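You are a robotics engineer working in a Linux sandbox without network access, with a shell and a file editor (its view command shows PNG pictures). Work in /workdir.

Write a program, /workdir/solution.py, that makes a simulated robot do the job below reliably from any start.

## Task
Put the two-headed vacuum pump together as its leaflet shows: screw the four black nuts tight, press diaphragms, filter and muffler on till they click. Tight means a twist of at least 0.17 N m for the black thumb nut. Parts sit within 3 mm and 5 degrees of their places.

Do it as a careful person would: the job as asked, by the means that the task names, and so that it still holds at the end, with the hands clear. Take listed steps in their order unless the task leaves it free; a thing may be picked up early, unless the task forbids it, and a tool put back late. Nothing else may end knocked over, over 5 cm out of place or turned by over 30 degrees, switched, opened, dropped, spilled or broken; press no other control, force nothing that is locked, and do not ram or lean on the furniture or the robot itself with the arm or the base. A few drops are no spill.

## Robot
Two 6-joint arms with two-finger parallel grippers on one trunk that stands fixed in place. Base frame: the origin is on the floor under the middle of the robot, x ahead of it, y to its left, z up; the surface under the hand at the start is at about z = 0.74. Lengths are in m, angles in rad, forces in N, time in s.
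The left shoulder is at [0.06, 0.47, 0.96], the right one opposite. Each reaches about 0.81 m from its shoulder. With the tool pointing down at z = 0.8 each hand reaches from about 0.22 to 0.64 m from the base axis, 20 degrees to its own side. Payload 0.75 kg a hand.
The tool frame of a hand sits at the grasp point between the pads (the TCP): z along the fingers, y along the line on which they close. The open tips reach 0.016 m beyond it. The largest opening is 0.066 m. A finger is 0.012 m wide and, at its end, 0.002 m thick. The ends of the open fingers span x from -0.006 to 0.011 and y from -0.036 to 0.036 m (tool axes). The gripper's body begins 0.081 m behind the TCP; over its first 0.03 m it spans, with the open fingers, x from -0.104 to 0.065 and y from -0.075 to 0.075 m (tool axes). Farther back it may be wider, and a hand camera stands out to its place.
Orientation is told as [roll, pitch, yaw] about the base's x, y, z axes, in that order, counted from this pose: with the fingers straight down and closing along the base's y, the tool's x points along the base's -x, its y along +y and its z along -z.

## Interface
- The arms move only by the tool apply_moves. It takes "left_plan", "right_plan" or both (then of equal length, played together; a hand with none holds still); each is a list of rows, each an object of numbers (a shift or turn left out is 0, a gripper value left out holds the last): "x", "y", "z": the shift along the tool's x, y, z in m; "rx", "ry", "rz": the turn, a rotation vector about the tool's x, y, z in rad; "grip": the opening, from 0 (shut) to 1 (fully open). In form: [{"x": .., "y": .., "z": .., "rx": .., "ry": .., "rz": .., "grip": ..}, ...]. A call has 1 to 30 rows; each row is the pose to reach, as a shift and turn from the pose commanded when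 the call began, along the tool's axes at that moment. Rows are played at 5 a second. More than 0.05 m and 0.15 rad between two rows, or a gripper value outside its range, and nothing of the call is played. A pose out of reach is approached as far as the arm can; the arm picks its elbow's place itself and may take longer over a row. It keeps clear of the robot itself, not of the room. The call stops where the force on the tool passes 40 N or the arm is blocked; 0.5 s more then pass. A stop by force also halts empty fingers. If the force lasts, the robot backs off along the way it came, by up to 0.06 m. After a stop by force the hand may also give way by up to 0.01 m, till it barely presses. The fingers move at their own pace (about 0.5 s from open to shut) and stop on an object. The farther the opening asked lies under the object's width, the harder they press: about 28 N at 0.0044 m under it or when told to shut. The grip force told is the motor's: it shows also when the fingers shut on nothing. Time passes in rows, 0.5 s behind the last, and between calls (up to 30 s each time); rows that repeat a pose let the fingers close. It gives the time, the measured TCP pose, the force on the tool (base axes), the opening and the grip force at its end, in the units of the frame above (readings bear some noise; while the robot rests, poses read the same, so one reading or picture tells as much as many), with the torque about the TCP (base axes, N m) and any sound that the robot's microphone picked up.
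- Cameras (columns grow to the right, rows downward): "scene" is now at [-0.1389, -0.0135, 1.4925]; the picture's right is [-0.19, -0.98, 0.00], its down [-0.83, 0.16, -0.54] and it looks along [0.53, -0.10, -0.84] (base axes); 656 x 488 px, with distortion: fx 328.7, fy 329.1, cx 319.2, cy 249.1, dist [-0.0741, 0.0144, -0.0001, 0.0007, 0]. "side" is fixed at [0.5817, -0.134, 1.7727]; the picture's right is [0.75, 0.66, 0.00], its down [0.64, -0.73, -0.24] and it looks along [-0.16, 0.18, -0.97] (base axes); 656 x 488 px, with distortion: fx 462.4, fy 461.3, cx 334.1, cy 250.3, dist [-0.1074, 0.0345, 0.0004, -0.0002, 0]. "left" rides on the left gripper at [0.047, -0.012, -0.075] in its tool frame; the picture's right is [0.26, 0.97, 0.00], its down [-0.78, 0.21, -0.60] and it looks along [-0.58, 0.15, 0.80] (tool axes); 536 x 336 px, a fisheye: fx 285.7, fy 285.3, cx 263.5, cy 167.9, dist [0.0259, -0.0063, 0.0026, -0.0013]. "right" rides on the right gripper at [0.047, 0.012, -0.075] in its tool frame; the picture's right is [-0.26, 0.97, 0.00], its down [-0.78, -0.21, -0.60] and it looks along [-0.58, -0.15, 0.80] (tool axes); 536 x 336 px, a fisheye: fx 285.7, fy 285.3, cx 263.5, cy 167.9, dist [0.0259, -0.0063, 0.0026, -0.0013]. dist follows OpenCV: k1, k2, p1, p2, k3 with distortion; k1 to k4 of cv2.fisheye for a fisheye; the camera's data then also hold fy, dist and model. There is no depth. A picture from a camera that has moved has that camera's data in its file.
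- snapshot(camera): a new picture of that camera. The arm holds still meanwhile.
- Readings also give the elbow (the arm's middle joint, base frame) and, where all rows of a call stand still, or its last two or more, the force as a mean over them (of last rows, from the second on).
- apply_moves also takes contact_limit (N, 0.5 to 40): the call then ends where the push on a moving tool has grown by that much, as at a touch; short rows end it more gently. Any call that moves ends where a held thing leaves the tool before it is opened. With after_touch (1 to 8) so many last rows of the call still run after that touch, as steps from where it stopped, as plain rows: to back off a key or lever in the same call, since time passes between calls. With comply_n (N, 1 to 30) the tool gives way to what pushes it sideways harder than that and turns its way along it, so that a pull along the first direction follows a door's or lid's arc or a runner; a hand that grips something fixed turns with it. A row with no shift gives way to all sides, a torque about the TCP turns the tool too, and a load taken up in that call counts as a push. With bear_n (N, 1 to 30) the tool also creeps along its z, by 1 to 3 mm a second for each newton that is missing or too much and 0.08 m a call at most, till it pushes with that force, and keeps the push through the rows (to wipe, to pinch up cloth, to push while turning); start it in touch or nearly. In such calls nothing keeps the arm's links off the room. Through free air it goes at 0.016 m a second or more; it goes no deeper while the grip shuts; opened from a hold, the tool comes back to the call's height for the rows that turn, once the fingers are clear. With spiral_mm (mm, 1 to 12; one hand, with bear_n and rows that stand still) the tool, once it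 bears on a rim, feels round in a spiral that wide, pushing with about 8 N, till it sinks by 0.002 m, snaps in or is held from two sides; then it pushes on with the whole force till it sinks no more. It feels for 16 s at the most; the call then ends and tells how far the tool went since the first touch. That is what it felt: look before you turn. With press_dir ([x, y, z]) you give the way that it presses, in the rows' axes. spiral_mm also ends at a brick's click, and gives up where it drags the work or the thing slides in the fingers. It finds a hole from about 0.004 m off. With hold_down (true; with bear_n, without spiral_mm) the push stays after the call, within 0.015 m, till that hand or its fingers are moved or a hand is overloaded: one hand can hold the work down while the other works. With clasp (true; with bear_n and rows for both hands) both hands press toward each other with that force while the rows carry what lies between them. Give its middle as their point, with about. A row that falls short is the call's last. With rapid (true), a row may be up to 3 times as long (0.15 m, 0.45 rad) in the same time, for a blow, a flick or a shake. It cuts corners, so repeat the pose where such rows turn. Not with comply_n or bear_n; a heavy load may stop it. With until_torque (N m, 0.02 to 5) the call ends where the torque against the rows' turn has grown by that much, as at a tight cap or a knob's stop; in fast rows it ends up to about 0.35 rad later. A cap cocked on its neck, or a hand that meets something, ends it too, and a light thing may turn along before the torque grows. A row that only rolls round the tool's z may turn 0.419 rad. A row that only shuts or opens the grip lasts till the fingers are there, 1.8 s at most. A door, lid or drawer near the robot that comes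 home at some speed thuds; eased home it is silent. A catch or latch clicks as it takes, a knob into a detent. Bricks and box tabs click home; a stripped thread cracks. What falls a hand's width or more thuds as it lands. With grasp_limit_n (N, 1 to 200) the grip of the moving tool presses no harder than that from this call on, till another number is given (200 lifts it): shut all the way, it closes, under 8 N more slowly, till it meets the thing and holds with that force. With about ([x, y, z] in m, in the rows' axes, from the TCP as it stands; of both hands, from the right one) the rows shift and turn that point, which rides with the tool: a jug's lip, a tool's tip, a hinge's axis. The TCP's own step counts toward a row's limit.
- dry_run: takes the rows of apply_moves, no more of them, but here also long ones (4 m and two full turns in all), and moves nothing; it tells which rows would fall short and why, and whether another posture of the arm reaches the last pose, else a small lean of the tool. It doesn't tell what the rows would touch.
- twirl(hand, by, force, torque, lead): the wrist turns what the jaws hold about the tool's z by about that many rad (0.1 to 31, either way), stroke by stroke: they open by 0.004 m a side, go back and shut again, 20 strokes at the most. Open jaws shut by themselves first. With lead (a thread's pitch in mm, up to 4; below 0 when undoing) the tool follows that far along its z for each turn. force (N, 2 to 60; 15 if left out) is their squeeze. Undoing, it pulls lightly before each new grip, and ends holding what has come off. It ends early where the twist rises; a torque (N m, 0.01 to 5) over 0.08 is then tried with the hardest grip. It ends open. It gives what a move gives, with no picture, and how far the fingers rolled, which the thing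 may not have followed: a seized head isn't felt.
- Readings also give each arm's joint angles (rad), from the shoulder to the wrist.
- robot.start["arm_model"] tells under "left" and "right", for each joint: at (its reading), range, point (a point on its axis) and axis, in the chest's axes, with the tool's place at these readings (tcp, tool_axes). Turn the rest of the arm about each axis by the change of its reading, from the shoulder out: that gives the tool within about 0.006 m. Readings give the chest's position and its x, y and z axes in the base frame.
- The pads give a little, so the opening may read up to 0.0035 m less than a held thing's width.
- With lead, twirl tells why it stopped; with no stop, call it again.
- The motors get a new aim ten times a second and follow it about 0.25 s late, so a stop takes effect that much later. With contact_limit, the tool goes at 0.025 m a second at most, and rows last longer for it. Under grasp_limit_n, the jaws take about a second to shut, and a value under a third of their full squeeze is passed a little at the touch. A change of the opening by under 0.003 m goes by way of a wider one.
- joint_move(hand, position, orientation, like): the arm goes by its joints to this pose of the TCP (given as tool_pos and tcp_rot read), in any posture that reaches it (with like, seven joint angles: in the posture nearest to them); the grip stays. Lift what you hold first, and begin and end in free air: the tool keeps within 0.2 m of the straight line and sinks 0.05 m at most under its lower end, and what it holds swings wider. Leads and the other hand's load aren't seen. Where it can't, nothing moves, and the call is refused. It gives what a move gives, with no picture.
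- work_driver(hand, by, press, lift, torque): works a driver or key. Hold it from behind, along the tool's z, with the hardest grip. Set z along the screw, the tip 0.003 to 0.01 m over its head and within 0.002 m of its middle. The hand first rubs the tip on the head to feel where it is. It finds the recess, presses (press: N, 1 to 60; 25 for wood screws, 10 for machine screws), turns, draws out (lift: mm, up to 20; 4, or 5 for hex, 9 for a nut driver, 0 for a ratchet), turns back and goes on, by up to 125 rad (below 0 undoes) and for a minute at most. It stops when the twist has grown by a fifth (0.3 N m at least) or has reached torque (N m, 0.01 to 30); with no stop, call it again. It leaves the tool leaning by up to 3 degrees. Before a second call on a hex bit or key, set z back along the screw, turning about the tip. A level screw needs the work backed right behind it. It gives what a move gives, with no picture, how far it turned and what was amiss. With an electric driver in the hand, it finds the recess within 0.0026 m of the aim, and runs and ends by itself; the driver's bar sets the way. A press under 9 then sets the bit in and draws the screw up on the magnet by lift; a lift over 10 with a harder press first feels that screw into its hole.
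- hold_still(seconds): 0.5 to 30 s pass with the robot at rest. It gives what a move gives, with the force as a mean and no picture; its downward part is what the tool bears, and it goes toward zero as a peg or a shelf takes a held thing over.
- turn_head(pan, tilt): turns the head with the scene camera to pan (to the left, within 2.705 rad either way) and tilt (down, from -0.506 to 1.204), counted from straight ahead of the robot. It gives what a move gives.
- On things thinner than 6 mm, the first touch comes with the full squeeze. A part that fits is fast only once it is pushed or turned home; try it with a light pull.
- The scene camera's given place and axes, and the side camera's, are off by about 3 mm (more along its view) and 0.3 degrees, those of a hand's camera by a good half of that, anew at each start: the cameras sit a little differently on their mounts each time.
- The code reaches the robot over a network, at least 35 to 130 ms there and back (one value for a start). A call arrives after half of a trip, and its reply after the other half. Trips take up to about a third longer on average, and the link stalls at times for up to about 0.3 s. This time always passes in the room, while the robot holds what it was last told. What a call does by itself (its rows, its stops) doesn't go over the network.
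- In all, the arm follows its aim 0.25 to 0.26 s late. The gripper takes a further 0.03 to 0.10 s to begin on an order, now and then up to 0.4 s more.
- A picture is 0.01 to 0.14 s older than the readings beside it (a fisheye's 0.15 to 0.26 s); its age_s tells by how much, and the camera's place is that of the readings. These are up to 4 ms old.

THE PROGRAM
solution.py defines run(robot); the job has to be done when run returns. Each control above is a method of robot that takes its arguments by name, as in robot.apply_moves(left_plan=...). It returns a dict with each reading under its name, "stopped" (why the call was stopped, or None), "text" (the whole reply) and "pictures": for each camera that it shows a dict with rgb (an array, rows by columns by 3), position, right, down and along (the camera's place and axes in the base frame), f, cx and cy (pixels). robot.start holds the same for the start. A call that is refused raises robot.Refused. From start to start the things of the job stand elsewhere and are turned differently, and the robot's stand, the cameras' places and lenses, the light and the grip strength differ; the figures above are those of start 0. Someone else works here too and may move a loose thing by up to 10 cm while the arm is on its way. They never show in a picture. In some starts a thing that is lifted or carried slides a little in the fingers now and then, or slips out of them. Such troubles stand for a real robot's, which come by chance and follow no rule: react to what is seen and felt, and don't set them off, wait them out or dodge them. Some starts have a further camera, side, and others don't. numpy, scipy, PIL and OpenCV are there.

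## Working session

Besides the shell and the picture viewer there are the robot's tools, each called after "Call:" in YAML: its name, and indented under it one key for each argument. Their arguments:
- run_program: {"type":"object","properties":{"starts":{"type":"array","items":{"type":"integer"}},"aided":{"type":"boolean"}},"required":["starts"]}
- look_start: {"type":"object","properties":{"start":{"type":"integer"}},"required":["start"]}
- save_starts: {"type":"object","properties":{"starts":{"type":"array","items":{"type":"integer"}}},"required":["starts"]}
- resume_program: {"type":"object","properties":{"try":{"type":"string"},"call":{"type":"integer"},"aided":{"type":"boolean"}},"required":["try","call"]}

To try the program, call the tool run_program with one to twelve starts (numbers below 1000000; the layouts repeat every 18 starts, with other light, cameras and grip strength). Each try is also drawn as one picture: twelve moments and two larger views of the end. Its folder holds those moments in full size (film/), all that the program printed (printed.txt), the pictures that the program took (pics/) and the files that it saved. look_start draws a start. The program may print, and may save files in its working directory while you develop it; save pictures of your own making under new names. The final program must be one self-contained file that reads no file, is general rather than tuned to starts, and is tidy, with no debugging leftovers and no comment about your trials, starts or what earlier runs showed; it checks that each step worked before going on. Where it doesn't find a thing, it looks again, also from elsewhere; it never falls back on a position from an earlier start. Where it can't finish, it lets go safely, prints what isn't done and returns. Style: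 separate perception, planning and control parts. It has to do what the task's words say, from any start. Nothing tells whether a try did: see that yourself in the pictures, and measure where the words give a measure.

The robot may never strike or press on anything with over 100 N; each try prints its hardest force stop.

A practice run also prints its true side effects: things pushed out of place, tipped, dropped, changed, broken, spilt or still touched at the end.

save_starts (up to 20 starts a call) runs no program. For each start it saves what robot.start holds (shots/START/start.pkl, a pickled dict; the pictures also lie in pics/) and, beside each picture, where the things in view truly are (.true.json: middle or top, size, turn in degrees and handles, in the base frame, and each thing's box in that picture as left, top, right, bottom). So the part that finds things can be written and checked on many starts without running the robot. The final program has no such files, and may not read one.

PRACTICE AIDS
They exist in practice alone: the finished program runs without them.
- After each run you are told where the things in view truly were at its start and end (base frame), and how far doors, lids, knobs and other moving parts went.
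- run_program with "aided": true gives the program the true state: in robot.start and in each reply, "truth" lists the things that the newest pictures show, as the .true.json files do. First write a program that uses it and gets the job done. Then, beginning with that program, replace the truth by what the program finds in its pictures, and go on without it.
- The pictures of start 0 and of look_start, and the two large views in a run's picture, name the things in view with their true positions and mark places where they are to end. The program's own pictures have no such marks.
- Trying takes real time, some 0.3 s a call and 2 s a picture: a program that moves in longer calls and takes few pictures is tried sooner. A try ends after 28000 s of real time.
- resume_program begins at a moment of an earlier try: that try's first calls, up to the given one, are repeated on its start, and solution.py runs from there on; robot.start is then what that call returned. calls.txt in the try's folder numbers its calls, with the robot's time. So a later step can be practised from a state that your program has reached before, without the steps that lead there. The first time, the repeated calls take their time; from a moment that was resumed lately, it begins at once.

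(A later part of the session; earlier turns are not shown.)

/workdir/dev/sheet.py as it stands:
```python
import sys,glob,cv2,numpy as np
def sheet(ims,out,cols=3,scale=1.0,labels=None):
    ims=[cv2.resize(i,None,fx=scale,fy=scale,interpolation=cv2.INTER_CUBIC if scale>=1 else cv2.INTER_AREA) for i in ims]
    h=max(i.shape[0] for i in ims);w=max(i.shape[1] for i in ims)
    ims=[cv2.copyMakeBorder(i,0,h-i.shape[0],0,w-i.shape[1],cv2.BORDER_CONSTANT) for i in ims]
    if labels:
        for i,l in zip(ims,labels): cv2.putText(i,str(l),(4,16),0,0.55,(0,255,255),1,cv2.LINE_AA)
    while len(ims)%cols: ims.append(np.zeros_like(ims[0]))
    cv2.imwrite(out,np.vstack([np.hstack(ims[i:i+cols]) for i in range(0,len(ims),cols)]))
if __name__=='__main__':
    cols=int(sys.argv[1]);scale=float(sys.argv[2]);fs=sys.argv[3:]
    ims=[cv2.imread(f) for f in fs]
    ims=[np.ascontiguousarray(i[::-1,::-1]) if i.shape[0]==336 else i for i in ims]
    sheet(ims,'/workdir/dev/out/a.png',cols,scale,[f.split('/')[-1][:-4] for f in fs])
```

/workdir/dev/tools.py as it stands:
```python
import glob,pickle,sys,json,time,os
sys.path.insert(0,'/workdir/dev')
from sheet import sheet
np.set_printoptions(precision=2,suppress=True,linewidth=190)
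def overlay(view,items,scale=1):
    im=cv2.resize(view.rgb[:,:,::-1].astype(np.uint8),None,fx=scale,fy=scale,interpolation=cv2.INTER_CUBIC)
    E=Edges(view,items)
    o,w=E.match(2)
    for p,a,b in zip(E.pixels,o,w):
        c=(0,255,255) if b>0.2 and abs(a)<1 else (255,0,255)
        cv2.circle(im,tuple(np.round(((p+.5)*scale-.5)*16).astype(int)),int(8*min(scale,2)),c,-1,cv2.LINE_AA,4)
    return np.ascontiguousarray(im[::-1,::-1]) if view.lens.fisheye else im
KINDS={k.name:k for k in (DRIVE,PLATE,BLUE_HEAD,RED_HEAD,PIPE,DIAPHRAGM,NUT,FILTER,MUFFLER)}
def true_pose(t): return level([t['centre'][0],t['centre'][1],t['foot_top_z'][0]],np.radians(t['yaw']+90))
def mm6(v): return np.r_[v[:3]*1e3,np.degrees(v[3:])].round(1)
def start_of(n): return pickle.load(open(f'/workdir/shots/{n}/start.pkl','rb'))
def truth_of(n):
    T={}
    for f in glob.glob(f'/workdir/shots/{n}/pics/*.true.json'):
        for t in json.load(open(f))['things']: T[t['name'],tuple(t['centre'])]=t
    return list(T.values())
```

```bash
cd /workdir; cat src/f_control.py src/g_handling.py
```

```text
# ======================================================================
# Control
# ======================================================================

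FULL_OPENING = 0.066
ROW_TIME = 0.2
STIFFNESS = np.array([90.0, 170.0, 350.0, 20.0, 50.0, 15.0])


def eased(rows):
    """Shares of a move, row by row, with a soft start and end."""
    s = np.arange(1, rows + 1) / rows
    return s * s * (3 - 2 * s)


class Arm:
    """Moves one arm. Its joints stick and sag, so each is told to go farther by the lag that it shows."""

    def __init__(self, robot, side):
        self.robot, self.side = robot, side
        self.model = ArmModel(robot.start, side)
        self.tool, self.reading = Body(Pose()), None
        self.trim, self.push, self.burden, self.sounds = np.zeros((2, 6)), np.zeros(6), 0.0, ""
        self.take_in(robot.start)
        self.first_picture, self.camera = robot.start["pictures"][side], None
        self.mount = self.reading.inv @ camera_pose(self.first_picture)
        self.order, self.adrift = self.q + self.lag(self.q).mean(0), True

    def take_in(self, reply):
        """Updates what is known of the arm from a reply."""
        value = {name: reply[f"{self.side}_{name}"] for name in
                 ("tool_pos", "tcp_rot", "joint angles", "grip_width", "grip_force", "force", "wrist_torque")}
        reading = Pose(value["tool_pos"], Rotation.from_euler("xyz", value["tcp_rot"]).as_matrix() @ TOOL_DOWN)
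        q = np.array(value["joint angles"])[JOINTS]
        pose, jacobian = self.model.forward(q)
        weight = np.array([3.0] * 3 + [1e-3] * 3) / np.array([1e-3] * 3 + [1e-3] * 3)
        slope = jacobian * weight[:, None]
        self.q = q + np.linalg.solve(slope.T @ slope + np.eye(6), slope.T @ (pose.step_to(reading) * weight))
        if self.reading is not None:
            self.model.fade(span(self.reading, reading))
        self.reading, self.opening, self.stopped = reading, value["grip_width"], reply.get("stopped")
        self.sounds += "".join(line for line in reply.get("text", "").splitlines() if line.startswith("heard"))
        self.wrench, self.squeeze = np.r_[value["force"], value["wrist_torque"]], value["grip_force"]
        self.tool.pose = reading.moved(self.model.offset(self.q)[0])

    def lag(self, q):
        """By how much the order leads each joint as it turns down (first row) and up (second row)."""
        rise = self.model.forward(q)[1][2]
        lever, sag = abs(rise[1]), rise * self.burden / STIFFNESS
        return self.trim + sag + 1e-3 * np.array([[-2.0, -17 - 54 * lever, -14.0, -2.0, -3.0, -2.0],
                                                  [2.3, 5 - 17 * lever, -1.0, 2.5, 2.0, 2.0]])

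    def play(self, orders, opening=None, **options):
        """Sends joint orders as tool moves, with one opening for all or one for each. Returns whether all were played."""
        rows, grips = [self.order], [None]
        longest = 3.0 if options.get("rapid") else 1.0
        for order, grip in zip(orders, np.broadcast_to(opening, len(orders))):
            step = self.model.forward(rows[-1])[0].step_to(self.model.forward(order)[0])
            count = int(max(np.linalg.norm(step[:3]) / 0.045, np.linalg.norm(step[3:]) / 0.13) / longest) + 1
            rows += list(np.linspace(rows[-1], order, count + 1)[1:])
            grips += [grip] * count
        poses = [self.model.forward(q)[0] for q in rows]
        for first in range(0, len(rows) - 1, 30):
            plan = []
            for pose, grip in zip(poses[first + 1:first + 31], grips[first + 1:]):
                local = poses[first].inv @ pose
                plan.append(dict(zip(("x", "y", "z", "rx", "ry", "rz"), np.r_[local.p, turn_vector(local.R)].tolist())))
                if grip is not None:
                    plan[-1]["grip"] = float(np.clip(grip / FULL_OPENING, 0, 1))
            self.take_in(self.robot.apply_moves(**{self.side + "_plan": plan}, **options))
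            self.order = rows[first + len(plan)]
            if self.stopped:
                self.order, self.push, self.adrift = self.q + np.clip(0, *self.lag(self.q)), np.zeros(6), True
                return False
        return True

    def follow(self, path, free=True, lead_in=0, rest=0, push=None, **options):
        """Takes the joints along a path of readings; with push, they are told to go farther by so much."""
        low, high = self.lag(self.q)
        share = np.clip((self.order - self.push - self.q - low) / (high - low), 0, 1)
        orders, before = [], self.q
        if lead_in:
            share = np.clip(share + (path[len(path) // 3] - before) / 0.7e-3, 0, 1)
            orders = [before + low + share * (high - low) + self.push] * lead_in
        if np.ndim(push) < 2:
            push = np.linspace(self.push, np.zeros(6) if push is None else push, len(path) + 1)[1:]
        for q, self.push in zip(path, push):
            share = np.clip(share + (q - before) / 0.7e-3, 0, 1)
            low, high = self.lag(q)
            orders.append(q + low + share * (high - low) + self.push)
            before = q
        done = self.play(orders + orders[-1:] * rest, **options)
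        if done and free and not self.adrift:
            self.trim += 0.15 * np.clip(path[-1] - self.q, -0.005, 0.005) * np.array([share == 0, share == 1])
        return done

    def joints_for(self, pose, near=None):
        q = self.model.solve(pose, self.q if near is None else near)
        if q is None:
            raise Trouble("a pose is out of reach")
        return q

    def glide(self, target, speed=0.08, **options):
        """Moves the tool along a straight line to a true pose."""
        start, goal = self.model.forward(self.q)[0], self.joints_for(target)
        step = start.step_to(self.model.forward(goal)[0])
        path = [self.q]
        for s in eased(int(span(self.tool.pose, target) / (speed * ROW_TIME)) + 1):
            q = self.model.solve(start.moved(s * step), path[-1], true=False)
            path.append(self.q + s * (goal - self.q) if q is None else q)
        return self.follow(path[1:], **options)

    def trace(self, poses, **options):
        """Moves the tool through these true poses, one a row."""
        path = [self.q]
        for pose in poses:
            path.append(self.joints_for(pose, path[-1]))
        return self.follow(path[1:], **options)

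    def swing(self, target, **options):
        """Moves by the joints, through free air."""
        goal = self.joints_for(target)
        rows = max(np.linalg.norm(target.p - self.tool.pose.p) / 0.028, np.abs(goal - self.q).max() / 0.1)
        done = self.follow([self.q + s * (goal - self.q) for s in eased(int(rows) + 2)], free=False, **options)
        if self.adrift:
            self.anchor(goal)
        return done

    def anchor(self, q):
        """Gives the arm an absolute order, so that it is known again what the next rows start from."""
        pose = self.model.forward(q)[0]
        angles = Rotation.from_matrix(pose.R @ TOOL_DOWN).as_euler("xyz")
        try:
            self.take_in(self.robot.joint_move(hand=self.side, position=pose.p.tolist(), orientation=angles.tolist(),
                                               like=np.insert(q, 2, 0.0).tolist()))
        except self.robot.Refused:
            return
        self.order, self.push, self.adrift = q, np.zeros(6), False

    def jacobian(self, focus):
        """How the tool shifts at the point focus (in its own frame), and how it turns, with each joint."""
        jacobian = self.model.forward(self.q)[1]
        jacobian[:3] += np.cross(jacobian[3:].T, self.tool.pose.R @ focus).T
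        return jacobian

    def miss(self, target, focus):
        """The step that would bring the tool to the target, taken at the point focus (in the tool's frame)."""
        return np.r_[target(focus) - self.tool.pose(focus), self.tool.pose.step_to(target)[3:]]

    def settle(self, target, tolerance, focus=PAD, tries=3):
        """Corrects the pose in small steps, by the light joints where they can do it."""
        for _ in range(tries):
            miss = self.miss(target, focus)
            if np.all(np.abs(miss) < tolerance):
                return True
            slope = self.jacobian(focus) / tolerance[:, None]
            for free in ([0, 3, 4, 5], [0, 1, 3, 4, 5], range(6)):
                step = np.zeros(6)
                step[free] = np.linalg.solve(slope[:, free].T @ slope[:, free] + np.eye(len(free)) / 0.03 ** 2,
                                             slope[:, free].T @ (miss / tolerance))
                if np.abs(miss / tolerance - slope @ step).max() < 0.6:
                    break
            if not self.follow([self.q + step], rest=1):
                break
        return bool(np.all(np.abs(self.miss(target, focus)) < tolerance))

    def yielding(self, force):
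        """How much farther the joints must be told to go for the fingertips to press with this force."""
        return self.jacobian(PAD)[:3].T @ force / STIFFNESS

    def press(self, force, rows=3):
        """Bears down with this force where the tool stands."""
        self.follow([self.q] * rows, free=False, rest=1, push=self.yielding(-force * UP))

    def feel_round(self, focus, centre, reach):
        """Keeps the push and rubs the point focus to and fro over a level patch round centre, by the lighter joints."""
        outward = level((0, 0, 0), self.model.heading(self.tool.pose.p))
        rows = np.arange(1, 29)
        along = np.sin(rows * np.pi / 2) * np.minimum(1, np.minimum(rows, 29 - rows) / 3)
        across = 1.5 * np.sin(rows * np.pi / 14)
        light = np.linalg.pinv(self.jacobian(focus)[:3] * [1, 0, 1, 0.5, 1, 0]) * np.array([[1, 0, 1, 0.5, 1, 0]]).T
        patch = outward(reach * np.column_stack([along, across, 0 * rows])) + (centre - self.tool.pose(focus)) * LEVEL
        self.follow(self.q + patch @ light.T, free=False, rest=1, push=self.push)

    @property
    def clicked(self):
        """Whether a catch was heard to take, and not to let go since."""
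        return self.sounds.rfind("snap") > self.sounds.rfind("pop")

    @property
    def twist(self):
        """The torque that the hand bears about the upright, the joints' friction included."""
        return self.wrench[5]

    @property
    def empty(self):
        """Whether fingers that were told to shut have lost what they held."""
        return self.opening < 4 * MM or "left the tool" in (self.stopped or "")

    def grip(self, opening, **options):
        self.play([self.order], opening, **options)

    def view(self):
        """A new picture from the hand. The first one, taken with open fingers, also tells how the camera sits."""
        picture = self.robot.snapshot(camera=self.side)["pictures"][self.side]
        if self.camera is None:
            self.mount = find_mount([self.first_picture, picture], self.mount, self.opening)
            self.camera = Camera(picture, self.mount, self.tool)
        return View(picture, self.camera, finger_mask(Lens(picture), self.mount, self.opening, picture["rgb"].shape[:2], 4))

    def slack(self):
        return np.linalg.cholesky(self.model.offset(self.q)[1])

    def learn(self):
        """Keeps what the last fit has told of the tool's true pose."""
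        self.model.learn(self.q, self.reading.step_to(self.tool.pose), self.tool.spread)


ROUGH = np.array([1.5 * MM, 1.5 * MM, 1.5 * MM, 0.03, 0.03, 0.03])
CENTRED = np.array([0.7 * MM, 0.7 * MM, 1.5 * MM, 0.03, 0.03, 0.03])
FINE = np.array([0.6 * MM, 0.6 * MM, 2.0 * MM, 0.025, 0.025, 0.01])
HEAD_PLAY = np.array([10 * MM] * 3 + [0.015] * 3)
WIDE, NARROW = (10, 6, 3, 2), (5, 3, 2)
SLIDES = np.outer([0, -3, -6, -9, -12, -16, 3], np.eye(6)[2]) * MM
LIFTS = np.outer([0, 3, 6, 10, 15, 20], np.eye(6)[2]) * MM
NUDGES = np.pad([[0, 0], [4, 0], [-4, 0], [0, 4], [0, -4]], ((0, 0), (0, 4))) * MM


class Handler:
    """Looks, gets about, and takes parts up and puts them down, with one arm at a time."""

    def __init__(self, robot):
        self.robot, self.bench = robot, Bench()
        self.arms = [Arm(robot, side) for side in ("left", "right")]
        self.models = [arm.model for arm in self.arms]
        self.busy, self.scene = None, None

    def look(self, arm, searches=NARROW, sweep=0.0, at=None):
        """Takes a picture from the hand and updates all that it shows; the part at is sought more widely."""
        view = arm.view()
        if sweep:
            sweep_aim(view, self.bench.items, arm.tool, sweep)
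        self.bench.track(view, arm.tool, arm.slack(), searches)
        arm.learn()
        if self.bench.astray:
            self.bench.seek_drive(view, 0.03, 0.15)
        if at and at.support < 0.7:
            refit(view, self.bench.items, at, SLIDES if at.parent is arm.tool else LIFTS if at.parent else NUDGES)
        self.bench.review(view)
        return view

    def overlook(self):
        """Looks over the whole bench from the head, with both arms out of the way."""
        self.use(None)
        picture = self.robot.snapshot(camera="scene")["pictures"]["scene"]
        self.scene = self.scene or Camera(picture, camera_pose(picture))
        view = View(picture, self.scene)
        if self.bench.drive:
            self.bench.track(view, self.scene, np.diag(HEAD_PLAY), NARROW)
            if self.bench.astray:
                self.bench.seek_drive(view, 0.1, 0.4)
        self.bench.review(view)
        self.bench.map_ground(view)

    def get_ready(self):
        for arm in self.arms:
            self.park(arm)
        for pan, tilt in ((0.0, 0.85), (0.2, 0.95), (-0.2, 0.75)):
            self.robot.turn_head(pan=pan, tilt=tilt)
            self.robot.hold_still(seconds=0.5)
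            self.scene = None
            self.overlook()
            if self.bench.drive:
                return
        raise Trouble("the pump drive is not to be seen")

    def calibrate(self, arm):
        """Looks at the drive from three sides, which tells how far the hand lies from where it is read."""
        centre = self.bench.drive.pose.p
        for back, height, swing, tilt, sweep in ((0.17, 0.2, 0.0, 0.1, 0.12), (0.11, 0.16, -0.5, 0.4, 0.04),
                                                 (0.11, 0.16, 0.5, 0.4, 0.04)):
            heading = arm.model.heading(centre) + swing
            self.travel(arm, leaning(level(centre, heading)([-back, 0, height]), heading, tilt))
            self.look(arm, WIDE, sweep)

    def find(self, kind):
        """The loose parts of this kind; where none is known, looks again from the head and from both hands."""
        if not self.bench.loose([kind]):
            self.overlook()
        for arm, side in zip(self.arms, (1, -1)):
            for x, y, heading, tilt in ((0.45, 0.2, -0.3, 0.1), (0.3, 0.12, -0.5, -0.1), (0.5, 0.18, -1.0, 0.5)):
                if not self.bench.loose([kind]):
                    self.use(arm)
                    self.travel(arm, leaning([x, side * y, TABLE + 0.2], side * heading, tilt))
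                    self.look(arm, WIDE)
        return self.bench.loose([kind])

    def load(self, arm):
        return next((item for item in self.bench.items if item.parent is arm.tool), None)

    def travel(self, arm, target, opening=None):
        """Up, across and down to a pose."""
        load = self.load(arm)
        first, *way = plan_route(arm.model, arm.tool.pose, target, max(arm.opening, opening or 0), load,
                                 self.bench.others(load))
        direct = span(way[-1], target) <= 3 * MM
        clear = span(arm.tool.pose, first) <= 3 * MM or arm.glide(first, 0.12, free=False)
        for pose in way:
            clear = clear and arm.glide(pose, 0.14, free=False, opening=opening, rest=int(direct))
        if clear and arm.adrift:
            arm.anchor(arm.joints_for(way[-1]))
        if not (clear and (direct or arm.glide(target, 0.1, rest=1))):
            self.check_grip(arm)
            raise Trouble("the hand was stopped on its way")

    def park(self, arm):
        if arm.tool.pose.p[2] < TABLE + 0.16:
            arm.glide(backed_off(arm.tool.pose, TABLE + 0.17 - arm.tool.pose.p[2]), 0.12, free=False)
        arm.swing(Pose([0.3, np.sign(arm.model.shoulder[1]) * 0.34, TABLE + 0.26], TOOL_DOWN), opening=FULL_OPENING)

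    def use(self, arm):
        """Makes way for this arm, or for none."""
        if self.busy not in (arm, None):
            self.park(self.busy)
        self.busy = arm
        if arm and arm.camera is None:
            self.calibrate(arm)

    def arm_for(self, plan):
        self.use(self.arms[self.models.index(plan.model)])
        return self.busy

    def check_place(self, arm, item, expected, searches=NARROW):
        self.look(arm, searches, at=item)
        if item in self.bench.loose() and item.edges > 20 and item.support < 0.35:
            self.bench.items.remove(item)
        if item not in self.bench.items or span(expected, item.place) > 0.02:
            raise Trouble(f"the {item.kind.name} is no longer where it was")

    def close_in(self, arm, item, grip, opening):
        """Brings the open fingers round a part."""
        expected = item.place
        self.travel(arm, backed_off(expected @ grip, 0.04), opening)
        self.check_place(arm, item, expected, WIDE)
        arm.glide(backed_off(item.place @ grip, 0.014), 0.05, rest=1)
        self.check_place(arm, item, expected)
        arm.glide((item.place @ grip).shifted(2 * MM * UP), 0.04, lead_in=1)
        arm.settle(item.place @ grip, ROUGH)
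        self.check_place(arm, item, expected)
        arm.settle(item.place @ grip, CENTRED, tries=2)

    def take(self, arm, plan):
        item = plan.item
        self.close_in(arm, item, plan.grip, plan.hold.opening)
        arm.grip(0.0)
        if abs(arm.opening + MM - plan.hold.width) > 3.5 * MM:
            raise Trouble(f"the fingers did not close on the {item.kind.name}")
        item.attach(arm.tool, HELD)
        arm.burden = item.kind.weight
        item.pose = item.pose.shifted([0, -item.pose(plan.hold.at)[1], 0])

    def check_grip(self, arm):
        load = self.load(arm)
        if load and arm.empty:
            self.bench.items.remove(load)
            arm.burden = 0.0
            raise Trouble(f"the {load.kind.name} slipped out of the fingers")

    def check_load(self, arm, plan, searches=NARROW):
        self.check_grip(arm)
        self.look(arm, searches, at=plan.item)

    def let_go(self, arm, plan, parent, play, push=0.0):
        arm.burden = 0.0
        arm.press(push, 2)
        arm.grip(plan.hold.opening)
        plan.item.attach(parent, play)

    def back_off(self, arm, item):
        arm.glide(backed_off(arm.tool.pose, 0.04), 0.07, free=False, lead_in=1, rest=1)
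        return self.look(arm, at=item)

    def lay_down(self, arm, plan, goal):
        item = plan.item
        self.travel(arm, goal.shifted(0.015 * UP) @ item.pose.inv)
        self.check_load(arm, plan, WIDE)
        arm.glide(goal.shifted(-2 * MM * UP) @ item.pose.inv, 0.04, free=False, lead_in=1, rest=1)
        self.let_go(arm, plan, None, LYING)
        item.pose = level([*item.pose.p[:2], TABLE], item.pose.yaw)
        self.back_off(arm, item)

    def shift_drive(self, arm, plan):
        """Slides the drive over the mat."""
        drive = plan.item
        self.take(arm, plan)
        for _ in range(3):
            left = (plan.goal.p - drive.place.p) * LEVEL
            if np.linalg.norm(left) > 4 * MM:
                arm.glide(arm.tool.pose.shifted(left), 0.03, free=False, lead_in=1, rest=1,
                          push=arm.yielding(8 * unit(left)))
        self.let_go(arm, plan, None, GUESSED)
        drive.pose = level([*drive.pose.p[:2], TABLE], drive.pose.yaw)
        self.back_off(arm, drive)
        drive.play = STANDING

    def free_hand(self, plan):
        """After a step that failed: puts back what the hand holds, and draws it away."""
        arm = self.busy
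        for _ in range(3):
            try:
                if self.load(arm):
                    return self.lay_down(arm, plan, plan.origin)
                arm.grip(max(arm.opening, plan.hold.opening))
                return self.back_off(arm, None)
            except Trouble as trouble:
                print(f"While letting go: {trouble}.")
        raise Trouble("the hand cannot be freed")
```

```bash
cd /workdir; cat src/h_job.py; cat dev/devlog.py dev/x_none.py dev/x_skip.py dev/build.py dev/ck.py dev/summ.sh dev/t1.py
```

```text
# ======================================================================
# The job
# ======================================================================

LIGHT_GRIP = 22 * MM
CLICK_FORCES = (4, 8, 13, 18)


class Turner:
    """A hand at work on one nut. heading is where it stands in its swing."""

    def __init__(self, arm, nut, strokes):
        self.arm, self.nut, self.strokes, self.heading = arm, nut, strokes, strokes.first

    def rows_to(self, heading, pace):
        start, self.heading = self.heading, heading
        return list(start + (heading - start) * eased(int(abs(heading - start) / pace) + 2))

    def stroke(self, first, last, grip, pace):
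        """Swings the open fingers back to the heading first (unless None), shuts them to grip and turns on to last."""
        back = [] if first is None else [self.heading] + self.rows_to(first, 0.39)
        shut = [] if first is None else [first] * (1 if grip else 4)
        on = self.rows_to(last, pace)
        poses = [self.strokes.tool_at(self.nut, heading) for heading in back + shut + on]
        push = np.outer([0] * len(back + shut) + [1] * len(on), self.arm.yielding(-1.0 * UP))
        opening = [NUT.holds[0].opening] * len(back) + [grip] * len(shut + on)
        if not self.arm.trace(poses, free=False, rapid=True, opening=opening, push=push):
            raise Trouble("the hand was stopped in turning a nut")

    def wring(self, grip):
        """One slow stroke in steps, since the twist rises and falls from flat to flat. Returns the twists read."""
        middle, swing = (self.strokes.first + self.strokes.last) / 2, min(self.strokes.width / 2, 0.45)
        twists = []
        for count, heading in enumerate(np.linspace(middle + swing, middle - swing, 7)[1:]):
            self.stroke(None if count else middle + swing, heading, grip, 0.08)
            twists.append(self.arm.twist)
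        return twists


class Job(Handler):
    """Fits the parts in the leaflet's order. filled holds the part at each seat, done the seats that are finished."""

    def __init__(self, robot):
        super().__init__(robot)
        self.filled, self.done, self.plan = {}, [], None

    def enter(self, arm, plan, seat):
        """Brings the held part over what guides it, and lowers it till it is caught there. Returns where it belongs."""
        item, yaw = plan.item, plan.goal.yaw - self.bench.drive.pose.yaw

        def goal():
            return self.bench.drive.pose @ seat.pose @ level((0, 0, 0), yaw)

        def tool_at(height):
            return goal().shifted(height * UP) @ item.pose.inv

        def caught():
            return arm.clicked or item.place.p[2] - goal().p[2] < seat.mouth - 2.5 * MM

        self.travel(arm, tool_at(seat.mouth + HOVER))
        for _ in range(4):
            self.check_load(arm, plan)
            item.play = HELD
            arm.glide(tool_at(seat.mouth + 4 * MM), 0.03, lead_in=1, rest=1)
            self.check_load(arm, plan, (4, 2))
            if self.bench.astray:
                raise Trouble("the pump drive is no longer where it was")
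            arm.settle(tool_at(seat.mouth + 3 * MM), FINE, item.pose.p)
            arm.glide(tool_at(seat.mouth - 2.5 * MM), 0.015, free=False, lead_in=1)
            arm.press(3)
            for reach in (1.5 * MM, 3 * MM):
                if not caught():
                    arm.feel_round(item.pose.p, goal().p, reach)
            if caught():
                return goal()
            arm.press(0, 2)
            arm.glide(tool_at(seat.mouth + 9 * MM), 0.04, free=False, lead_in=1, rest=1)
            item.play = JOSTLED
        raise Trouble(f"the {seat.name} does not go on")

    def press_home(self, arm, item, seat, goal):
        """Pushes the held part down its guide: till it rests, or ever harder till it clicks."""
        def home():
            return arm.clicked if seat.way == "clicked" else item.place.p[2] - goal.p[2] < 2 * MM

        for force in CLICK_FORCES if seat.way == "clicked" else (4, 7):
            if not home():
                arm.glide(goal @ item.pose.inv, 0.03, free=False, rest=1, push=arm.yielding(-force * UP))
        if not home():
            arm.press(6)
            arm.feel_round(item.pose.p, goal.p, 1.5 * MM)

    def mount(self, arm, plan, seat):
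        item, arm.sounds = plan.item, ""
        goal = self.enter(arm, plan, seat)
        if seat.way == "screwed":
            goal = goal.shifted(THREAD * UP)
        else:
            self.press_home(arm, item, seat, goal)
        self.let_go(arm, plan, self.bench.drive, PLACED, 1.5)
        item.pose = self.bench.drive.pose.inv @ goal
        like = Likeness(self.back_off(arm, item), item, self.bench.items)
        if not arm.clicked and item.support < 0.5 and like.seen > 0.3 and like.inside < 0.45:
            self.bench.items.remove(item)
            raise Trouble(f"the {seat.name} fell off")
        self.filled[seat] = item

    def fill(self, seat):
        """Gets a part to this seat, in as many carries as it takes."""
        place, failures = self.bench.drive.pose(seat.pose.p * [1, 3, 1]), 0
        for _ in range(12):
            parts = sorted(self.find(seat.kind), key=lambda item: np.linalg.norm(item.place.p - place))
            plans = (plan_fetch(self.bench, item, seat, self.models, detour=failures >= 2) for item in parts)
            plan = next(filter(None, plans), None)
            if plan is None:
                raise Trouble(f"no {seat.kind.name} is to be had for the {seat.name}")
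            try:
                self.carry_out(plan, seat)
                failures = 0
            except Trouble as trouble:
                self.recover(seat, trouble)
                failures = (failures + 1) % 4
            if seat in self.filled:
                return
        raise Trouble(f"the {seat.name} could not be fitted")

    def recover(self, seat, trouble):
        print(f"{seat.name}: {trouble}; trying again.")
        if self.busy:
            self.free_hand(self.plan)
        if self.bench.missing() or self.bench.astray:
            self.overlook()

    def carry_out(self, plan, seat):
        arm, self.plan = self.arm_for(plan), plan
        if plan.item is self.bench.drive:
            return self.shift_drive(arm, plan)
        self.take(arm, plan)
        arm.glide(arm.tool.pose.shifted(0.015 * UP), 0.06, lead_in=1, rest=1)
        self.check_load(arm, plan)
        if plan.is_relay:
            self.lay_down(arm, plan, plan.goal)
        else:
            self.mount(arm, plan, seat)

    def push_on(self, seat, touch):
        """Pushes a part down with the closed fingertips. Returns whether they find it at its seat."""
        item = self.filled[seat]
        plan = plan_push(self.bench, item, touch, self.models)
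        if plan is None:
            return False
        arm = self.arm_for(plan)
        arm.sounds = ""

        def tool_at(height):
            return level([*item.place.p[:2], TABLE + seat.pose.p[2] + height], item.place.yaw) @ plan.grip

        def home():
            return arm.clicked if seat.way == "clicked" else arm.tool.pose.p[2] - tool_at(0).p[2] < 1.5 * MM

        self.travel(arm, tool_at(seat.mouth + 0.015), 0.0)
        self.look(arm, at=item)
        arm.glide(tool_at(0), 0.02, free=False, lead_in=1)
        for force in CLICK_FORCES if seat.way == "clicked" else (4, 7):
            if force == 4 or not home():
                arm.press(force)
            if force < 10 and not home():
                arm.feel_round(PAD, tool_at(0)(PAD), 1.5 * MM)
        seated = home()
        self.back_off(arm, item)
        return seated

    def secure(self, seat):
        """Checks that a part which was laid or pressed on is at its seat, and else pushes it there."""
        item = self.filled[seat]
        seen = item.support > 0.6 and item.pose.p[2] - seat.pose.p[2] < 1.8 * MM and item.pose.lean < 0.04
        if self.busy.clicked if seat.way == "clicked" else seen:
            return
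        for _ in range(2):
            if all([self.push_on(seat, touch) for touch in item.kind.touches]):
                return
        raise Trouble(f"the {seat.name} does not sit")

    def screw_down(self, seat):
        """Spins a nut down with a light grip, then turns it with the hardest till the fingers slip round it."""
        nut = self.filled[seat]
        strokes = plan_strokes(self.bench, nut, seat, self.models)
        if strokes is None:
            raise Trouble(f"there is no room to turn the {seat.name}")
        arm, nut.play = self.arm_for(strokes), THREADED
        height = min(THREAD, nut.pose.p[2] - seat.pose.p[2] + MM)
        self.close_in(arm, nut, nut.place.inv @ strokes.tool_at(nut, strokes.first), NUT.holds[0].opening)
        turner = Turner(arm, nut, strokes)
        for count in range(strokes.needed(height)):
            turner.stroke(strokes.first, strokes.last, LIGHT_GRIP, 0.3)
            if count % 5 == 0:
                self.look(arm)
        idle, peaks = np.median(turner.wring(NUT.holds[0].opening)), []
        while len(peaks) < 3 or (len(peaks) < 8 and min(peaks[-2:]) < TIGHT):
            self.look(arm)
            peaks.append(max(turner.wring(0.0)) - idle)
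        arm.grip(NUT.holds[0].opening)
        self.back_off(arm, nut)
        if min(peaks[-2:]) < TIGHT or nut.pose.p[2] - seat.pose.p[2] > 1.2 * MM:
            raise Trouble(f"the {seat.name} is not tight")

    def finish(self, seat):
        """Makes fast the part at this seat."""
        for _ in range(4):
            if seat not in self.filled:
                self.fill(seat)
            try:
                self.screw_down(seat) if seat.way == "screwed" else self.secure(seat)
            except Trouble as trouble:
                self.recover(seat, trouble)
            else:
                self.filled[seat].play = FITTED
                self.done.append(seat)
                return
        raise Trouble(f"the {seat.name} could not be made fast")

    def assemble(self):
        if self.scene is None:
            self.get_ready()
        for seat in SEATS:
            if seat not in self.done:
                self.finish(seat)
        self.use(None)

    def give_up(self):
        """Puts down what is held, as far as that can be done, and clears the hands."""
        for step in (lambda: self.busy and self.free_hand(self.plan), lambda: self.use(None)):
            try:
                step()
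            except (Trouble, self.robot.Refused) as trouble:
                print(f"While letting go: {trouble}.")


def run(robot):
    job = Job(robot)
    try:
        job.assemble()
    except (Trouble, robot.Refused) as trouble:
        print(f"Stopped: {trouble}.")
        job.give_up()
    left = [seat.name for seat in SEATS if seat not in job.done]
    print("Not done: " + ", ".join(left) + "." if left else "The pump is put together.")

import io,traceback,builtins
def print(*a,**k):
    with open('log.txt','a') as f: builtins.print(*a,file=f)
    if a and str(a[0]).startswith(('Stopped','Not done','The pump','END')): builtins.print(*a)
class Spy:
    """counts calls, keeps replies"""
    def __init__(s,robot,n=0): s._r=robot; s.start=robot.start; s.Refused=robot.Refused; s.n=n; s.truth=robot.start.get('truth'); s.t=0; s.last=None; s.w0=time.time()
    def __getattr__(s,name):
        f=getattr(s._r,name)
        def call(**kw):
            r=f(**kw); s.n+=1
            if name!='snapshot':
                s.t=r['time_s']; s.last=r
                ex=[l for l in r['text'].split('\n') if l and not l.startswith(('time_s','left_','right_','chest','head','left joints','right joints','stops so far'))]
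                if ex or r['stopped']: print(f'   ! call {s.n} t={s.t}',r['stopped'],ex)
            if r.get('truth'): s.truth=r['truth']
            return r
        return call
def things(job):
    T=job.robot.truth; return (T['things'] if isinstance(T,dict) else T) or []
def true_rel(job,item):
    T=things(job); D=[t for t in T if t['name']=='pump drive']; C=[t for t in T if t['name']==item.kind.name]
    if not D or not C: return ''
    d=true_pose(D[0]); est=job.bench.drive.place.inv@item.place
    t=min(C,key=lambda t:np.linalg.norm((d.inv@true_pose(t)).p-est.p)); r=d.inv@true_pose(t)
    return f"TRUE {(r.p*1e3).round(0)} yaw {np.degrees(r.yaw):.0f} tilt {t['tilt']} h{(t['foot_top_z'][1]-t['foot_top_z'][0])*1e3:.0f}"
_look=Job.look
def look(self,arm,*a,**kw):
    JOB[0]=self
    b=arm.tool.pose; before=list(self.bench.items); t0=time.process_time()
    v=_look(self,arm,*a,**kw); n=self.robot.n; items=self.bench.items
    cv2.imwrite(f'v{n:04d}.jpg',overlay(v,items,1.5),[cv2.IMWRITE_JPEG_QUALITY,85])
    held=[i for i in items if i.parent is arm.tool or i.play is PLACED or i.play is THREADED]
    print(f' look v{n:04d} t{self.robot.t} {arm.side[0]} B{self.bench.backing():.2f} jump',mm6(b.step_to(arm.tool.pose)),' '.join(f'{i.kind.name.split()[-1][:4]}{i.edges}:{i.support:.1f}' for i in items if i.edges>25 and (i.support<.7 or i in held)),
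          *[f'| grip {mm6(np.r_[i.pose.p,0,0,0])[:3] if i.parent is arm.tool else ""} at {mm6(Pose().step_to(self.bench.drive.place.inv@i.place))} {true_rel(self,i)}' for i in held],
          *[f'| NEW {i.kind.name} {i.place.p[:2]*1e3}' for i in items if i not in before],*[f'| GONE {i.kind.name} {i.place.p[:2]*1e3}' for i in before if i not in items],flush=True)
    return v
Job.look=look
_overlook=Job.overlook
def overlook(self):
    _overlook(self); cv2.imwrite(f'v{self.robot.n:04d}.jpg',overlay(self.bench.overview,self.bench.items,2))
    print(f' overlook v{self.robot.n:04d}',[(i.kind.name[-6:],*(i.place.p[:2]*1e3).round().tolist()) for i in self.bench.items],'missing',[k.name for k in self.bench.missing()],flush=True)
Job.overlook=overlook
def spy_on(name):
    f=getattr(Arm,name)
    def g(self,*a,**k):
        r=f(self,*a,**k); job=JOB[0]; it=job.load(self)
        if it or name!='settle': print(f'    {name} c{job.robot.n}',(a[-1] if name=='feel_round' else a[0]) if name!='settle' else r,(job.bench.drive.place.inv(it.place.p if it else self.tool.pose(HEEL))*1e3).round(1),'F',self.wrench[:3].round())
        return r
    setattr(Arm,name,g)
JOB=[None]
for _n in ('press','feel_round','settle'): spy_on(_n)
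_assemble=Job.assemble
_follow=Arm.follow
def follow(self,path,**kw):
    q0=self.q
    r=_follow(self,path,**kw)
    if VERBOSE[0]: print(f'    c{self.robot.n} {self.side[0]} n{len(path)} dq',((path[-1]-q0)*1e3).round(0),'miss',((path[-1]-self.q)*1e3).round(1),mm6(self.reading.step_to(self.model.forward(path[-1])[0]))[:3],'F',self.wrench,self.opening)
    return r
Arm.follow=follow
VERBOSE=[0]
def named():
    g=globals(); D={id(v):('g',k) for k,v in g.items() if isinstance(v,(type,Kind,np.ndarray)) and getattr(v,'__module__',None) in (g['__name__'],None)}
    D.update({id(s):('s',s.name) for s in SEATS}); D.update({id(k.shape):('h',k.name) for k in KINDS.values()})
    return D
def checkpoint(job,tag):
    D=named()
    class P(pickle.Pickler):
        def persistent_id(s,o): return ('r',) if o is job.robot else D.get(id(o))
    n=job.robot.n
    with open(f'ck{n:04d}.pkl','wb') as f: P(f).dump((job,n))
    print(f'== CHECKPOINT {n} t{job.robot.t} cpu{time.process_time():.0f} wall{time.time()-job.robot.w0:.0f} {tag}',flush=True)
def restore(path,robot):
    class U(pickle.Unpickler):
        def persistent_load(s,i): return robot if i[0]=='r' else globals()[i[1]] if i[0]=='g' else KINDS[i[1]].shape if i[0]=='h' else [x for x in SEATS if x.name==i[1]][0]
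    job,robot.n=U(open(path,'rb')).load()
    for arm in job.arms:
        if arm.side+'_tool_pos' in robot.start:
            arm.take_in(robot.start); arm.order=arm.q+arm.lag(arm.q).mean(0); arm.adrift=True; arm.push=np.zeros(6)
    return job
_carry=Job.carry_out
def carry_out(self,plan,seat):
    checkpoint(self,f'{seat.name}: {plan.item.kind.name} from {(plan.item.place.p[:2]*1e3).round()} {"LR"[plan.model is self.arms[1].model]} cost {plan.cost:.0f} tilt {180-np.degrees(plan.grip.lean):.0f} hold {plan.item.kind.holds.index(plan.hold)} to {(plan.goal.p*1e3).round()}')
    return _carry(self,plan,seat)
Job.carry_out=carry_out
_screw=Job.screw_down
def screw_down(self,seat):
    checkpoint(self,'screw '+seat.name)
    if SCREW(seat): return _screw(self,seat)
Job.screw_down=screw_down
_secure=Job.secure
def secure(self,seat):
    checkpoint(self,'secure '+seat.name); return _secure(self,seat)
Job.secure=secure
_push=Job.push_on
def push_on(self,seat,touch):
    print('PUSH_ON',seat.name,touch.at); r=_push(self,seat,touch); print('PUSH_ON ->',r); return r
Job.push_on=push_on
def true_nut(job,nut):
    C=[t for t in things(job) if 'nut' in t['name']]
    return min(C,key=lambda t:np.linalg.norm(np.array(t['centre'])-nut.place.p)) if C else None
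_tinit=Turner.__init__
def tinit(self,arm,nut,strokes):
    _tinit(self,arm,nut,strokes); t=true_nut(JOB[0],nut)
    if not hasattr(nut,'S'): nut.S=[t['yaw'] if t else 0,-2160.]
    print(f'  TURNER {arm.side[0]} width {np.degrees(strokes.width):.0f} tilt{180-np.degrees(strokes.grip.lean):.0f}')
Turner.__init__=tinit
_stroke=Turner.stroke
def stroke(self,first,last,grip,pace):
    _stroke(self,first,last,grip,pace); arm,nut=self.arm,self.nut; t=true_nut(JOB[0],nut); S=nut.S
    if t: S[1]+=(S[0]-t['yaw']+90)%360-90; S[0]=t['yaw']
    if pace>.2: print(f'  stroke c{JOB[0].robot.n} g{grip*1e3:.0f} w{arm.opening*1e3:.1f} sq{arm.squeeze} twist {arm.twist:.2f} miss',mm6(arm.miss(self.strokes.tool_at(nut,last),PAD))[:3],'over',S[1],f'z{nut.pose.p[2]*1e3:.1f}',flush=True)
Turner.stroke=stroke
_wring=Turner.wring
def wring(self,grip):
    b=self.nut.S[1]; r=_wring(self,grip); print(f'  wring g{grip*1e3:.0f} sq{self.arm.squeeze}',np.round(r,2),'over',b,'->',self.nut.S[1],f'z{self.nut.pose.p[2]*1e3:.1f}',flush=True); return r
Turner.wring=wring
_seek=Bench.seek_drive
def seek_drive(self,view,*a):
    p,b=self.drive.pose,self.backing(); _seek(self,view,*a); print(f'  SEEK {b:.2f} -> {self.backing():.2f}',mm6(p.step_to(self.drive.pose)))
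Bench.seek_drive=seek_drive
_run=run
def run(robot):
    robot=Spy(robot)
    if RESUME:
        job=restore(RESUME,robot); Job.__init__=lambda self,r:self.__dict__.update(job.__dict__)
    _run(robot)
    print('END calls',robot.n,'t',robot.t,'cpu',time.process_time())
RESUME=None
SCREW=lambda seat:True
SCREW=lambda seat:False
SCREW=lambda seat:seat.name=='far right nut'
import sys,glob
src=''.join(open(f).read() for f in sorted(glob.glob('/workdir/src/*.py')))
if len(sys.argv)>1:
    src+='\n\n'+open('/workdir/dev/tools.py').read()+''.join(open('/workdir/dev/'+f).read() for f in sys.argv[1:])
open('/workdir/solution.py','w').write(src)
compile(src,'solution.py','exec')
# load a checkpoint offline:  job=load('runs/.../ck0207.pkl')
exec(open('/workdir/dev/base.py').read())
def load(path):
    class U(pickle.Unpickler):
        def persistent_load(s,i): return None if i[0]=='r' else globals()[i[1]] if i[0]=='g' else KINDS[i[1]].shape if i[0]=='h' else [x for x in SEATS if x.name==i[1]][0]
        def find_class(s,m,n):
            return globals()[n] if n in globals() and not m.startswith(('numpy','builtins')) else super().find_class(m,n)
    return U(open(path,'rb')).load()[0]
#!/bin/bash
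# short story of a run
for r in "$@"; do echo "=== $r"; f=runs/$r/log.txt; [ -f $f ] || f=runs/$r/printed.txt
grep -E "again|Stopped|Not done|put together|PUSH_ON|SEEK|GONE|NEW|wring|TURNER|While|  ! call|Error|Trace|SLID" $f | grep -v "heard: snap'\]$" | sed -E 's/ jump \[[^]]*\]//; s/; the commanded pose.*//; s/\(the readings.*//' | cut -c1-${W:-190}; done
exec(open('/workdir/dev/ck.py').read())
job=load('/workdir/runs/024_start35/ck0107.pkl')
b=job.bench; seat=SEATS[2]
item=min(b.loose([PLATE]),key=lambda i:i.place.p[1])
plan=plan_fetch(b,item,seat,job.models); m=plan.model
print(plan.cost,plan.goal.p,np.degrees(plan.goal.yaw),np.degrees(item.place.yaw))
t0=item.place@plan.grip; t1=plan.goal.shifted((seat.mouth+HOVER)*UP)@plan.grip
for t in (t0,backed_off(t0,.04),t0.shifted(.015*UP),t1,plan.goal@plan.grip):
    print(t.p,m.stretch(t),m.solve(t),m.strain(t))
arm=job.arms[1]; arm.tool.pose=t0.shifted(.015*UP); item.pose=plan.grip.inv; item.parent=arm.tool
for t in plan_route(m,arm.tool.pose,t1,.056,item,b.others(item)): print(t.p,m.stretch(t),m.solve(t),m.solve(t,m.solve(t0)))
print(m.limits)
```

```bash
cd /workdir; cp -r src src_old5; python3 dev/build.py; wc solution.py; W=170 dev/summ.sh 026_start38 026_start40 026_start43 026_start50
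```

```text
 2005 11819 97258 solution.py
=== 026_start38
   ! call 117 t=157.7 stopped in row 1 (left hand): the force on the tool passed its limit at 40 N 
left valve plate: the fingers did not close on the valve plate; trying again.
left valve plate: the valve plate is no longer where it was; trying again.
  SEEK 0.44 -> 0.44 [0. 0. 0. 0. 0. 0.]
PUSH_ON link pipe [ 0.   -0.05  0.  ]
PUSH_ON -> True
PUSH_ON link pipe [0.   0.05 0.  ]
PUSH_ON -> True
The pump is put together.
=== 026_start40
 look v0016 t27.5 l B0.75  | GONE pump diaphragm [671.49 167.06]
left diaphragm: the pump diaphragm is no longer where it was; trying again.
right valve plate: the valve plate slipped out of the fingers; trying again.
   ! call 171 t=234.0 stopped in row 23 (left hand): the held thing left the tool
The pump is put together.
=== 026_start43
 look v0037 t56.7 l B0.80 diap124:0.6 | grip  at [  0.2  70.8  61.3  -0.6  -0.6 -45. ] TRUE [ 0. 70. 61.] yaw -42 tilt 0 h15 | GONE inlet filter [ 763.13 -266.46]
 look v0075 t108.5 r B0.83  | NEW inlet filter [ 760.35 -266.25]
  SEEK 0.34 -> 0.27 [0. 0. 0. 0. 0. 0.]
inlet filter: the pump drive is no longer where it was; trying again.
The pump is put together.
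=== 026_start50
 look v0011 t20.6 l B0.79  | NEW pump diaphragm [ 637.06 -123.48]
 look v0016 t29.7 l B0.80  | NEW pump diaphragm [660.52  45.75] | GONE pump diaphragm [657.61 106.8 ]
left diaphragm: the pump diaphragm is no longer where it was; trying again.
 look v0019 t32.5 l B0.75  | NEW pump diaphragm [661.36  34.75] | GONE pump diaphragm [660.52  45.75]
Stopped: no pump diaphragm is to be had for the right diaphragm.
Not done: right diaphragm, right valve plate, left valve plate, red head, blue head, far left nut, near left nut, far right nut, near right nut, link pipe, inlet filter, 
```

Call:
run_program:
  starts: [51,52]

```text
start 51: the program ran to its end; ended at 1426 s after 806 calls; force stops 0; side effects: none; picture: runs/027_start51/film.png
truly, at the start (base frame, m): valve plate middle [0.566, 0.152, 0.745], turned -93.0 degrees; blue pump head middle [0.556, -0.31, 0.752], turned -83.0 degrees; valve plate middle [0.547, -0.2, 0.745], turned -112.0 degrees; red pump head middle [0.573, 0.244, 0.752], turned -80.0 degrees; link pipe middle [0.415, -0.017, 0.753], turned -82.0 degrees; pump diaphragm middle [0.665, 0.139, 0.747], turned -86.0 degrees; black thumb nut middle [0.391, 0.09, 0.747], turned -120.0 degrees; black thumb nut middle [0.346, 0.108, 0.747], turned -94.0 degrees; pump diaphragm middle [0.661, -0.163, 0.747], turned -112.0 degrees; black thumb nut middle [0.4, -0.112, 0.747], turned -118.0 degrees; black thumb nut middle [0.46, -0.236, 0.747], turned -72.0 degrees; inlet filter middle [0.641, -0.326, 0.76], turned -93.0 degrees; exhaust muffler middle [0.682, 0.251, 0.755], turned -113.0 degrees; pump drive middle [0.54, -0.025, 0.79], turned -90.0 degrees
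truly, at the end (base frame, m): valve plate middle [0.539, 0.044, 0.811], turned -90.0 degrees; blue pump head middle [0.539, 0.044, 0.828], turned -90.0 degrees; valve plate middle [0.541, -0.094, 0.811], turned -90.0 degrees; red pump head middle [0.539, -0.095, 0.828], turned -89.0 degrees; link pipe middle [0.539, -0.025, 0.841], turned -90.0 degrees; pump diaphragm middle [0.539, 0.045, 0.808], turned -116.0 degrees; black thumb nut middle [0.579, 0.045, 0.835], turned 174.0 degrees; black thumb nut middle [0.499, 0.045, 0.835], turned 164.0 degrees; pump diaphragm middle [0.54, -0.095, 0.808], turned -68.0 degrees; black thumb nut middle [0.5, -0.095, 0.835], turned -166.0 degrees; black thumb nut middle [0.58, -0.095, 0.835], turned -173.0 degrees; inlet filter middle [0.538, 0.06, 0.851], turned -99.0 degrees; exhaust muffler middle [0.54, -0.111, 0.847], turned 170.0 degrees; ejector silencer middle [0.43, -0.575, 0.754], turned -90.0 degrees; cup stem middle [0.56, -0.445, 0.769], turned 90.0 degrees; cup stem middle [0.56, -0.485, 0.769], turned 90.0 degrees
far right nut: the black thumb nut is no longer where it was; trying again.
The pump is put together.

start 52: the program ran to its end; ended at 1441 s after 802 calls; force stops 0; side effects: none; picture: runs/027_start52/film.png
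truly, at the start (base frame, m): valve plate middle [0.56, 0.151, 0.745], turned -87.0 degrees; blue pump head middle [0.547, -0.283, 0.752], turned -91.0 degrees; valve plate middle [0.525, -0.181, 0.745], turned -97.0 degrees; red pump head middle [0.472, 0.253, 0.752], turned -91.0 degrees; link pipe middle [0.431, -0.029, 0.753], turned -67.0 degrees; pump diaphragm middle [0.636, 0.07, 0.747], turned -79.0 degrees; black thumb nut middle [0.476, 0.143, 0.747], turned -100.0 degrees; black thumb nut middle [0.358, 0.089, 0.747], turned -121.0 degrees; pump diaphragm middle [0.666, -0.2, 0.747], turned -90.0 degrees; black thumb nut middle [0.358, -0.061, 0.747], turned -88.0 degrees; black thumb nut middle [0.413, -0.153, 0.747], turned -120.0 degrees; inlet filter middle [0.633, -0.31, 0.76], turned -64.0 degrees; exhaust muffler middle [0.613, 0.262, 0.755], turned -81.0 degrees; pump drive middle [0.54, -0.025, 0.79], turned -90.0 degrees
truly, at the end (base frame, m): valve plate middle [0.539, 0.045, 0.811], turned -90.0 degrees; blue pump head middle [0.541, 0.044, 0.828], turned -90.0 degrees; valve plate middle [0.538, -0.096, 0.811], turned -90.0 degrees; red pump head middle [0.538, -0.096, 0.828], turned -90.0 degrees; link pipe middle [0.539, -0.026, 0.841], turned -92.0 degrees; pump diaphragm middle [0.539, -0.095, 0.808], turned -75.0 degrees; black thumb nut middle [0.58, 0.045, 0.835], turned -85.0 degrees; black thumb nut middle [0.5, 0.045, 0.835], turned -167.0 degrees; pump diaphragm middle [0.54, 0.045, 0.808], turned -80.0 degrees; black thumb nut middle [0.499, -0.095, 0.835], turned -130.0 degrees; black thumb nut middle [0.579, -0.095, 0.835], turned -120.0 degrees; inlet filter middle [0.541, 0.06, 0.851], turned -71.0 degrees; exhaust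 muffler middle [0.538, -0.112, 0.847], turned -126.0 degrees; ejector silencer middle [0.43, -0.575, 0.754], turned -90.0 degrees; cup stem middle [0.56, -0.445, 0.769], turned 90.0 degrees; cup stem middle [0.56, -0.485, 0.769], turned 90.0 degrees
far right nut: the hand was stopped in turning a nut; trying again.
The pump is put together.
```

View /workdir/runs/027_start51/film.png

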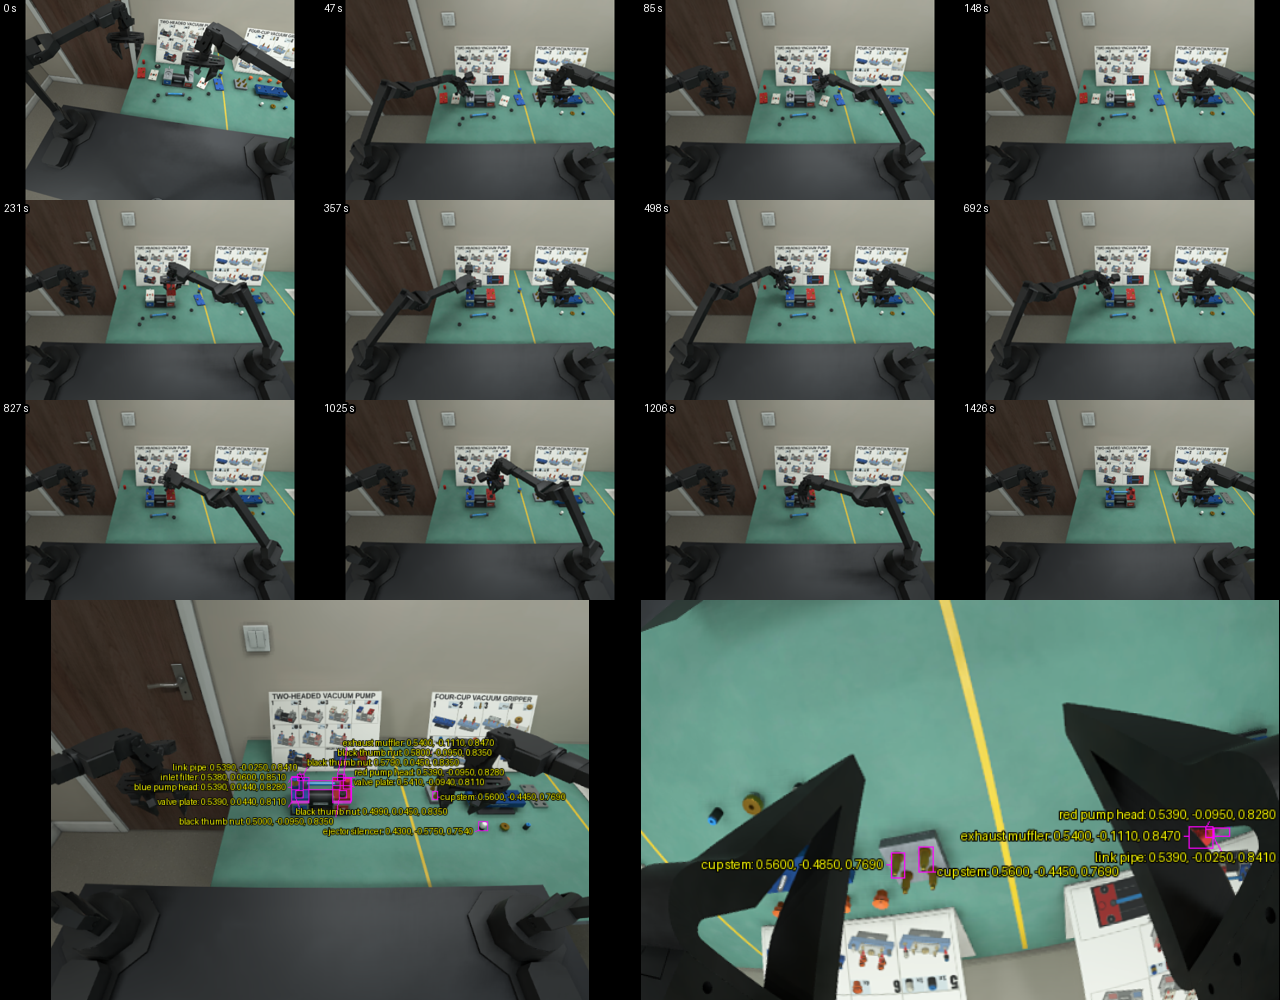

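```bash
cd /workdir; cp solution.py solution_safe027.py; ls runs/027_start51 runs/027_start51/film; cat runs/027_start51/printed.txt; tail -3 runs/027_start51/calls.txt
```

```text
runs/027_start51:
calls.txt
film
film.png
pics
printed.txt
solution.py

runs/027_start51/film:
00_0s.png
01_47s.png
02_85s.png
03_148s.png
04_231s.png
05_357s.png
06_498s.png
07_692s.png
08_827s.png
09_1025s.png
10_1206s.png
11_1426s.png
far right nut: the black thumb nut is no longer where it was; trying again.
The pump is put together.
804 1421.5 s apply_moves
805 1421.6 s snapshot
806 1425.5 s apply_moves
```

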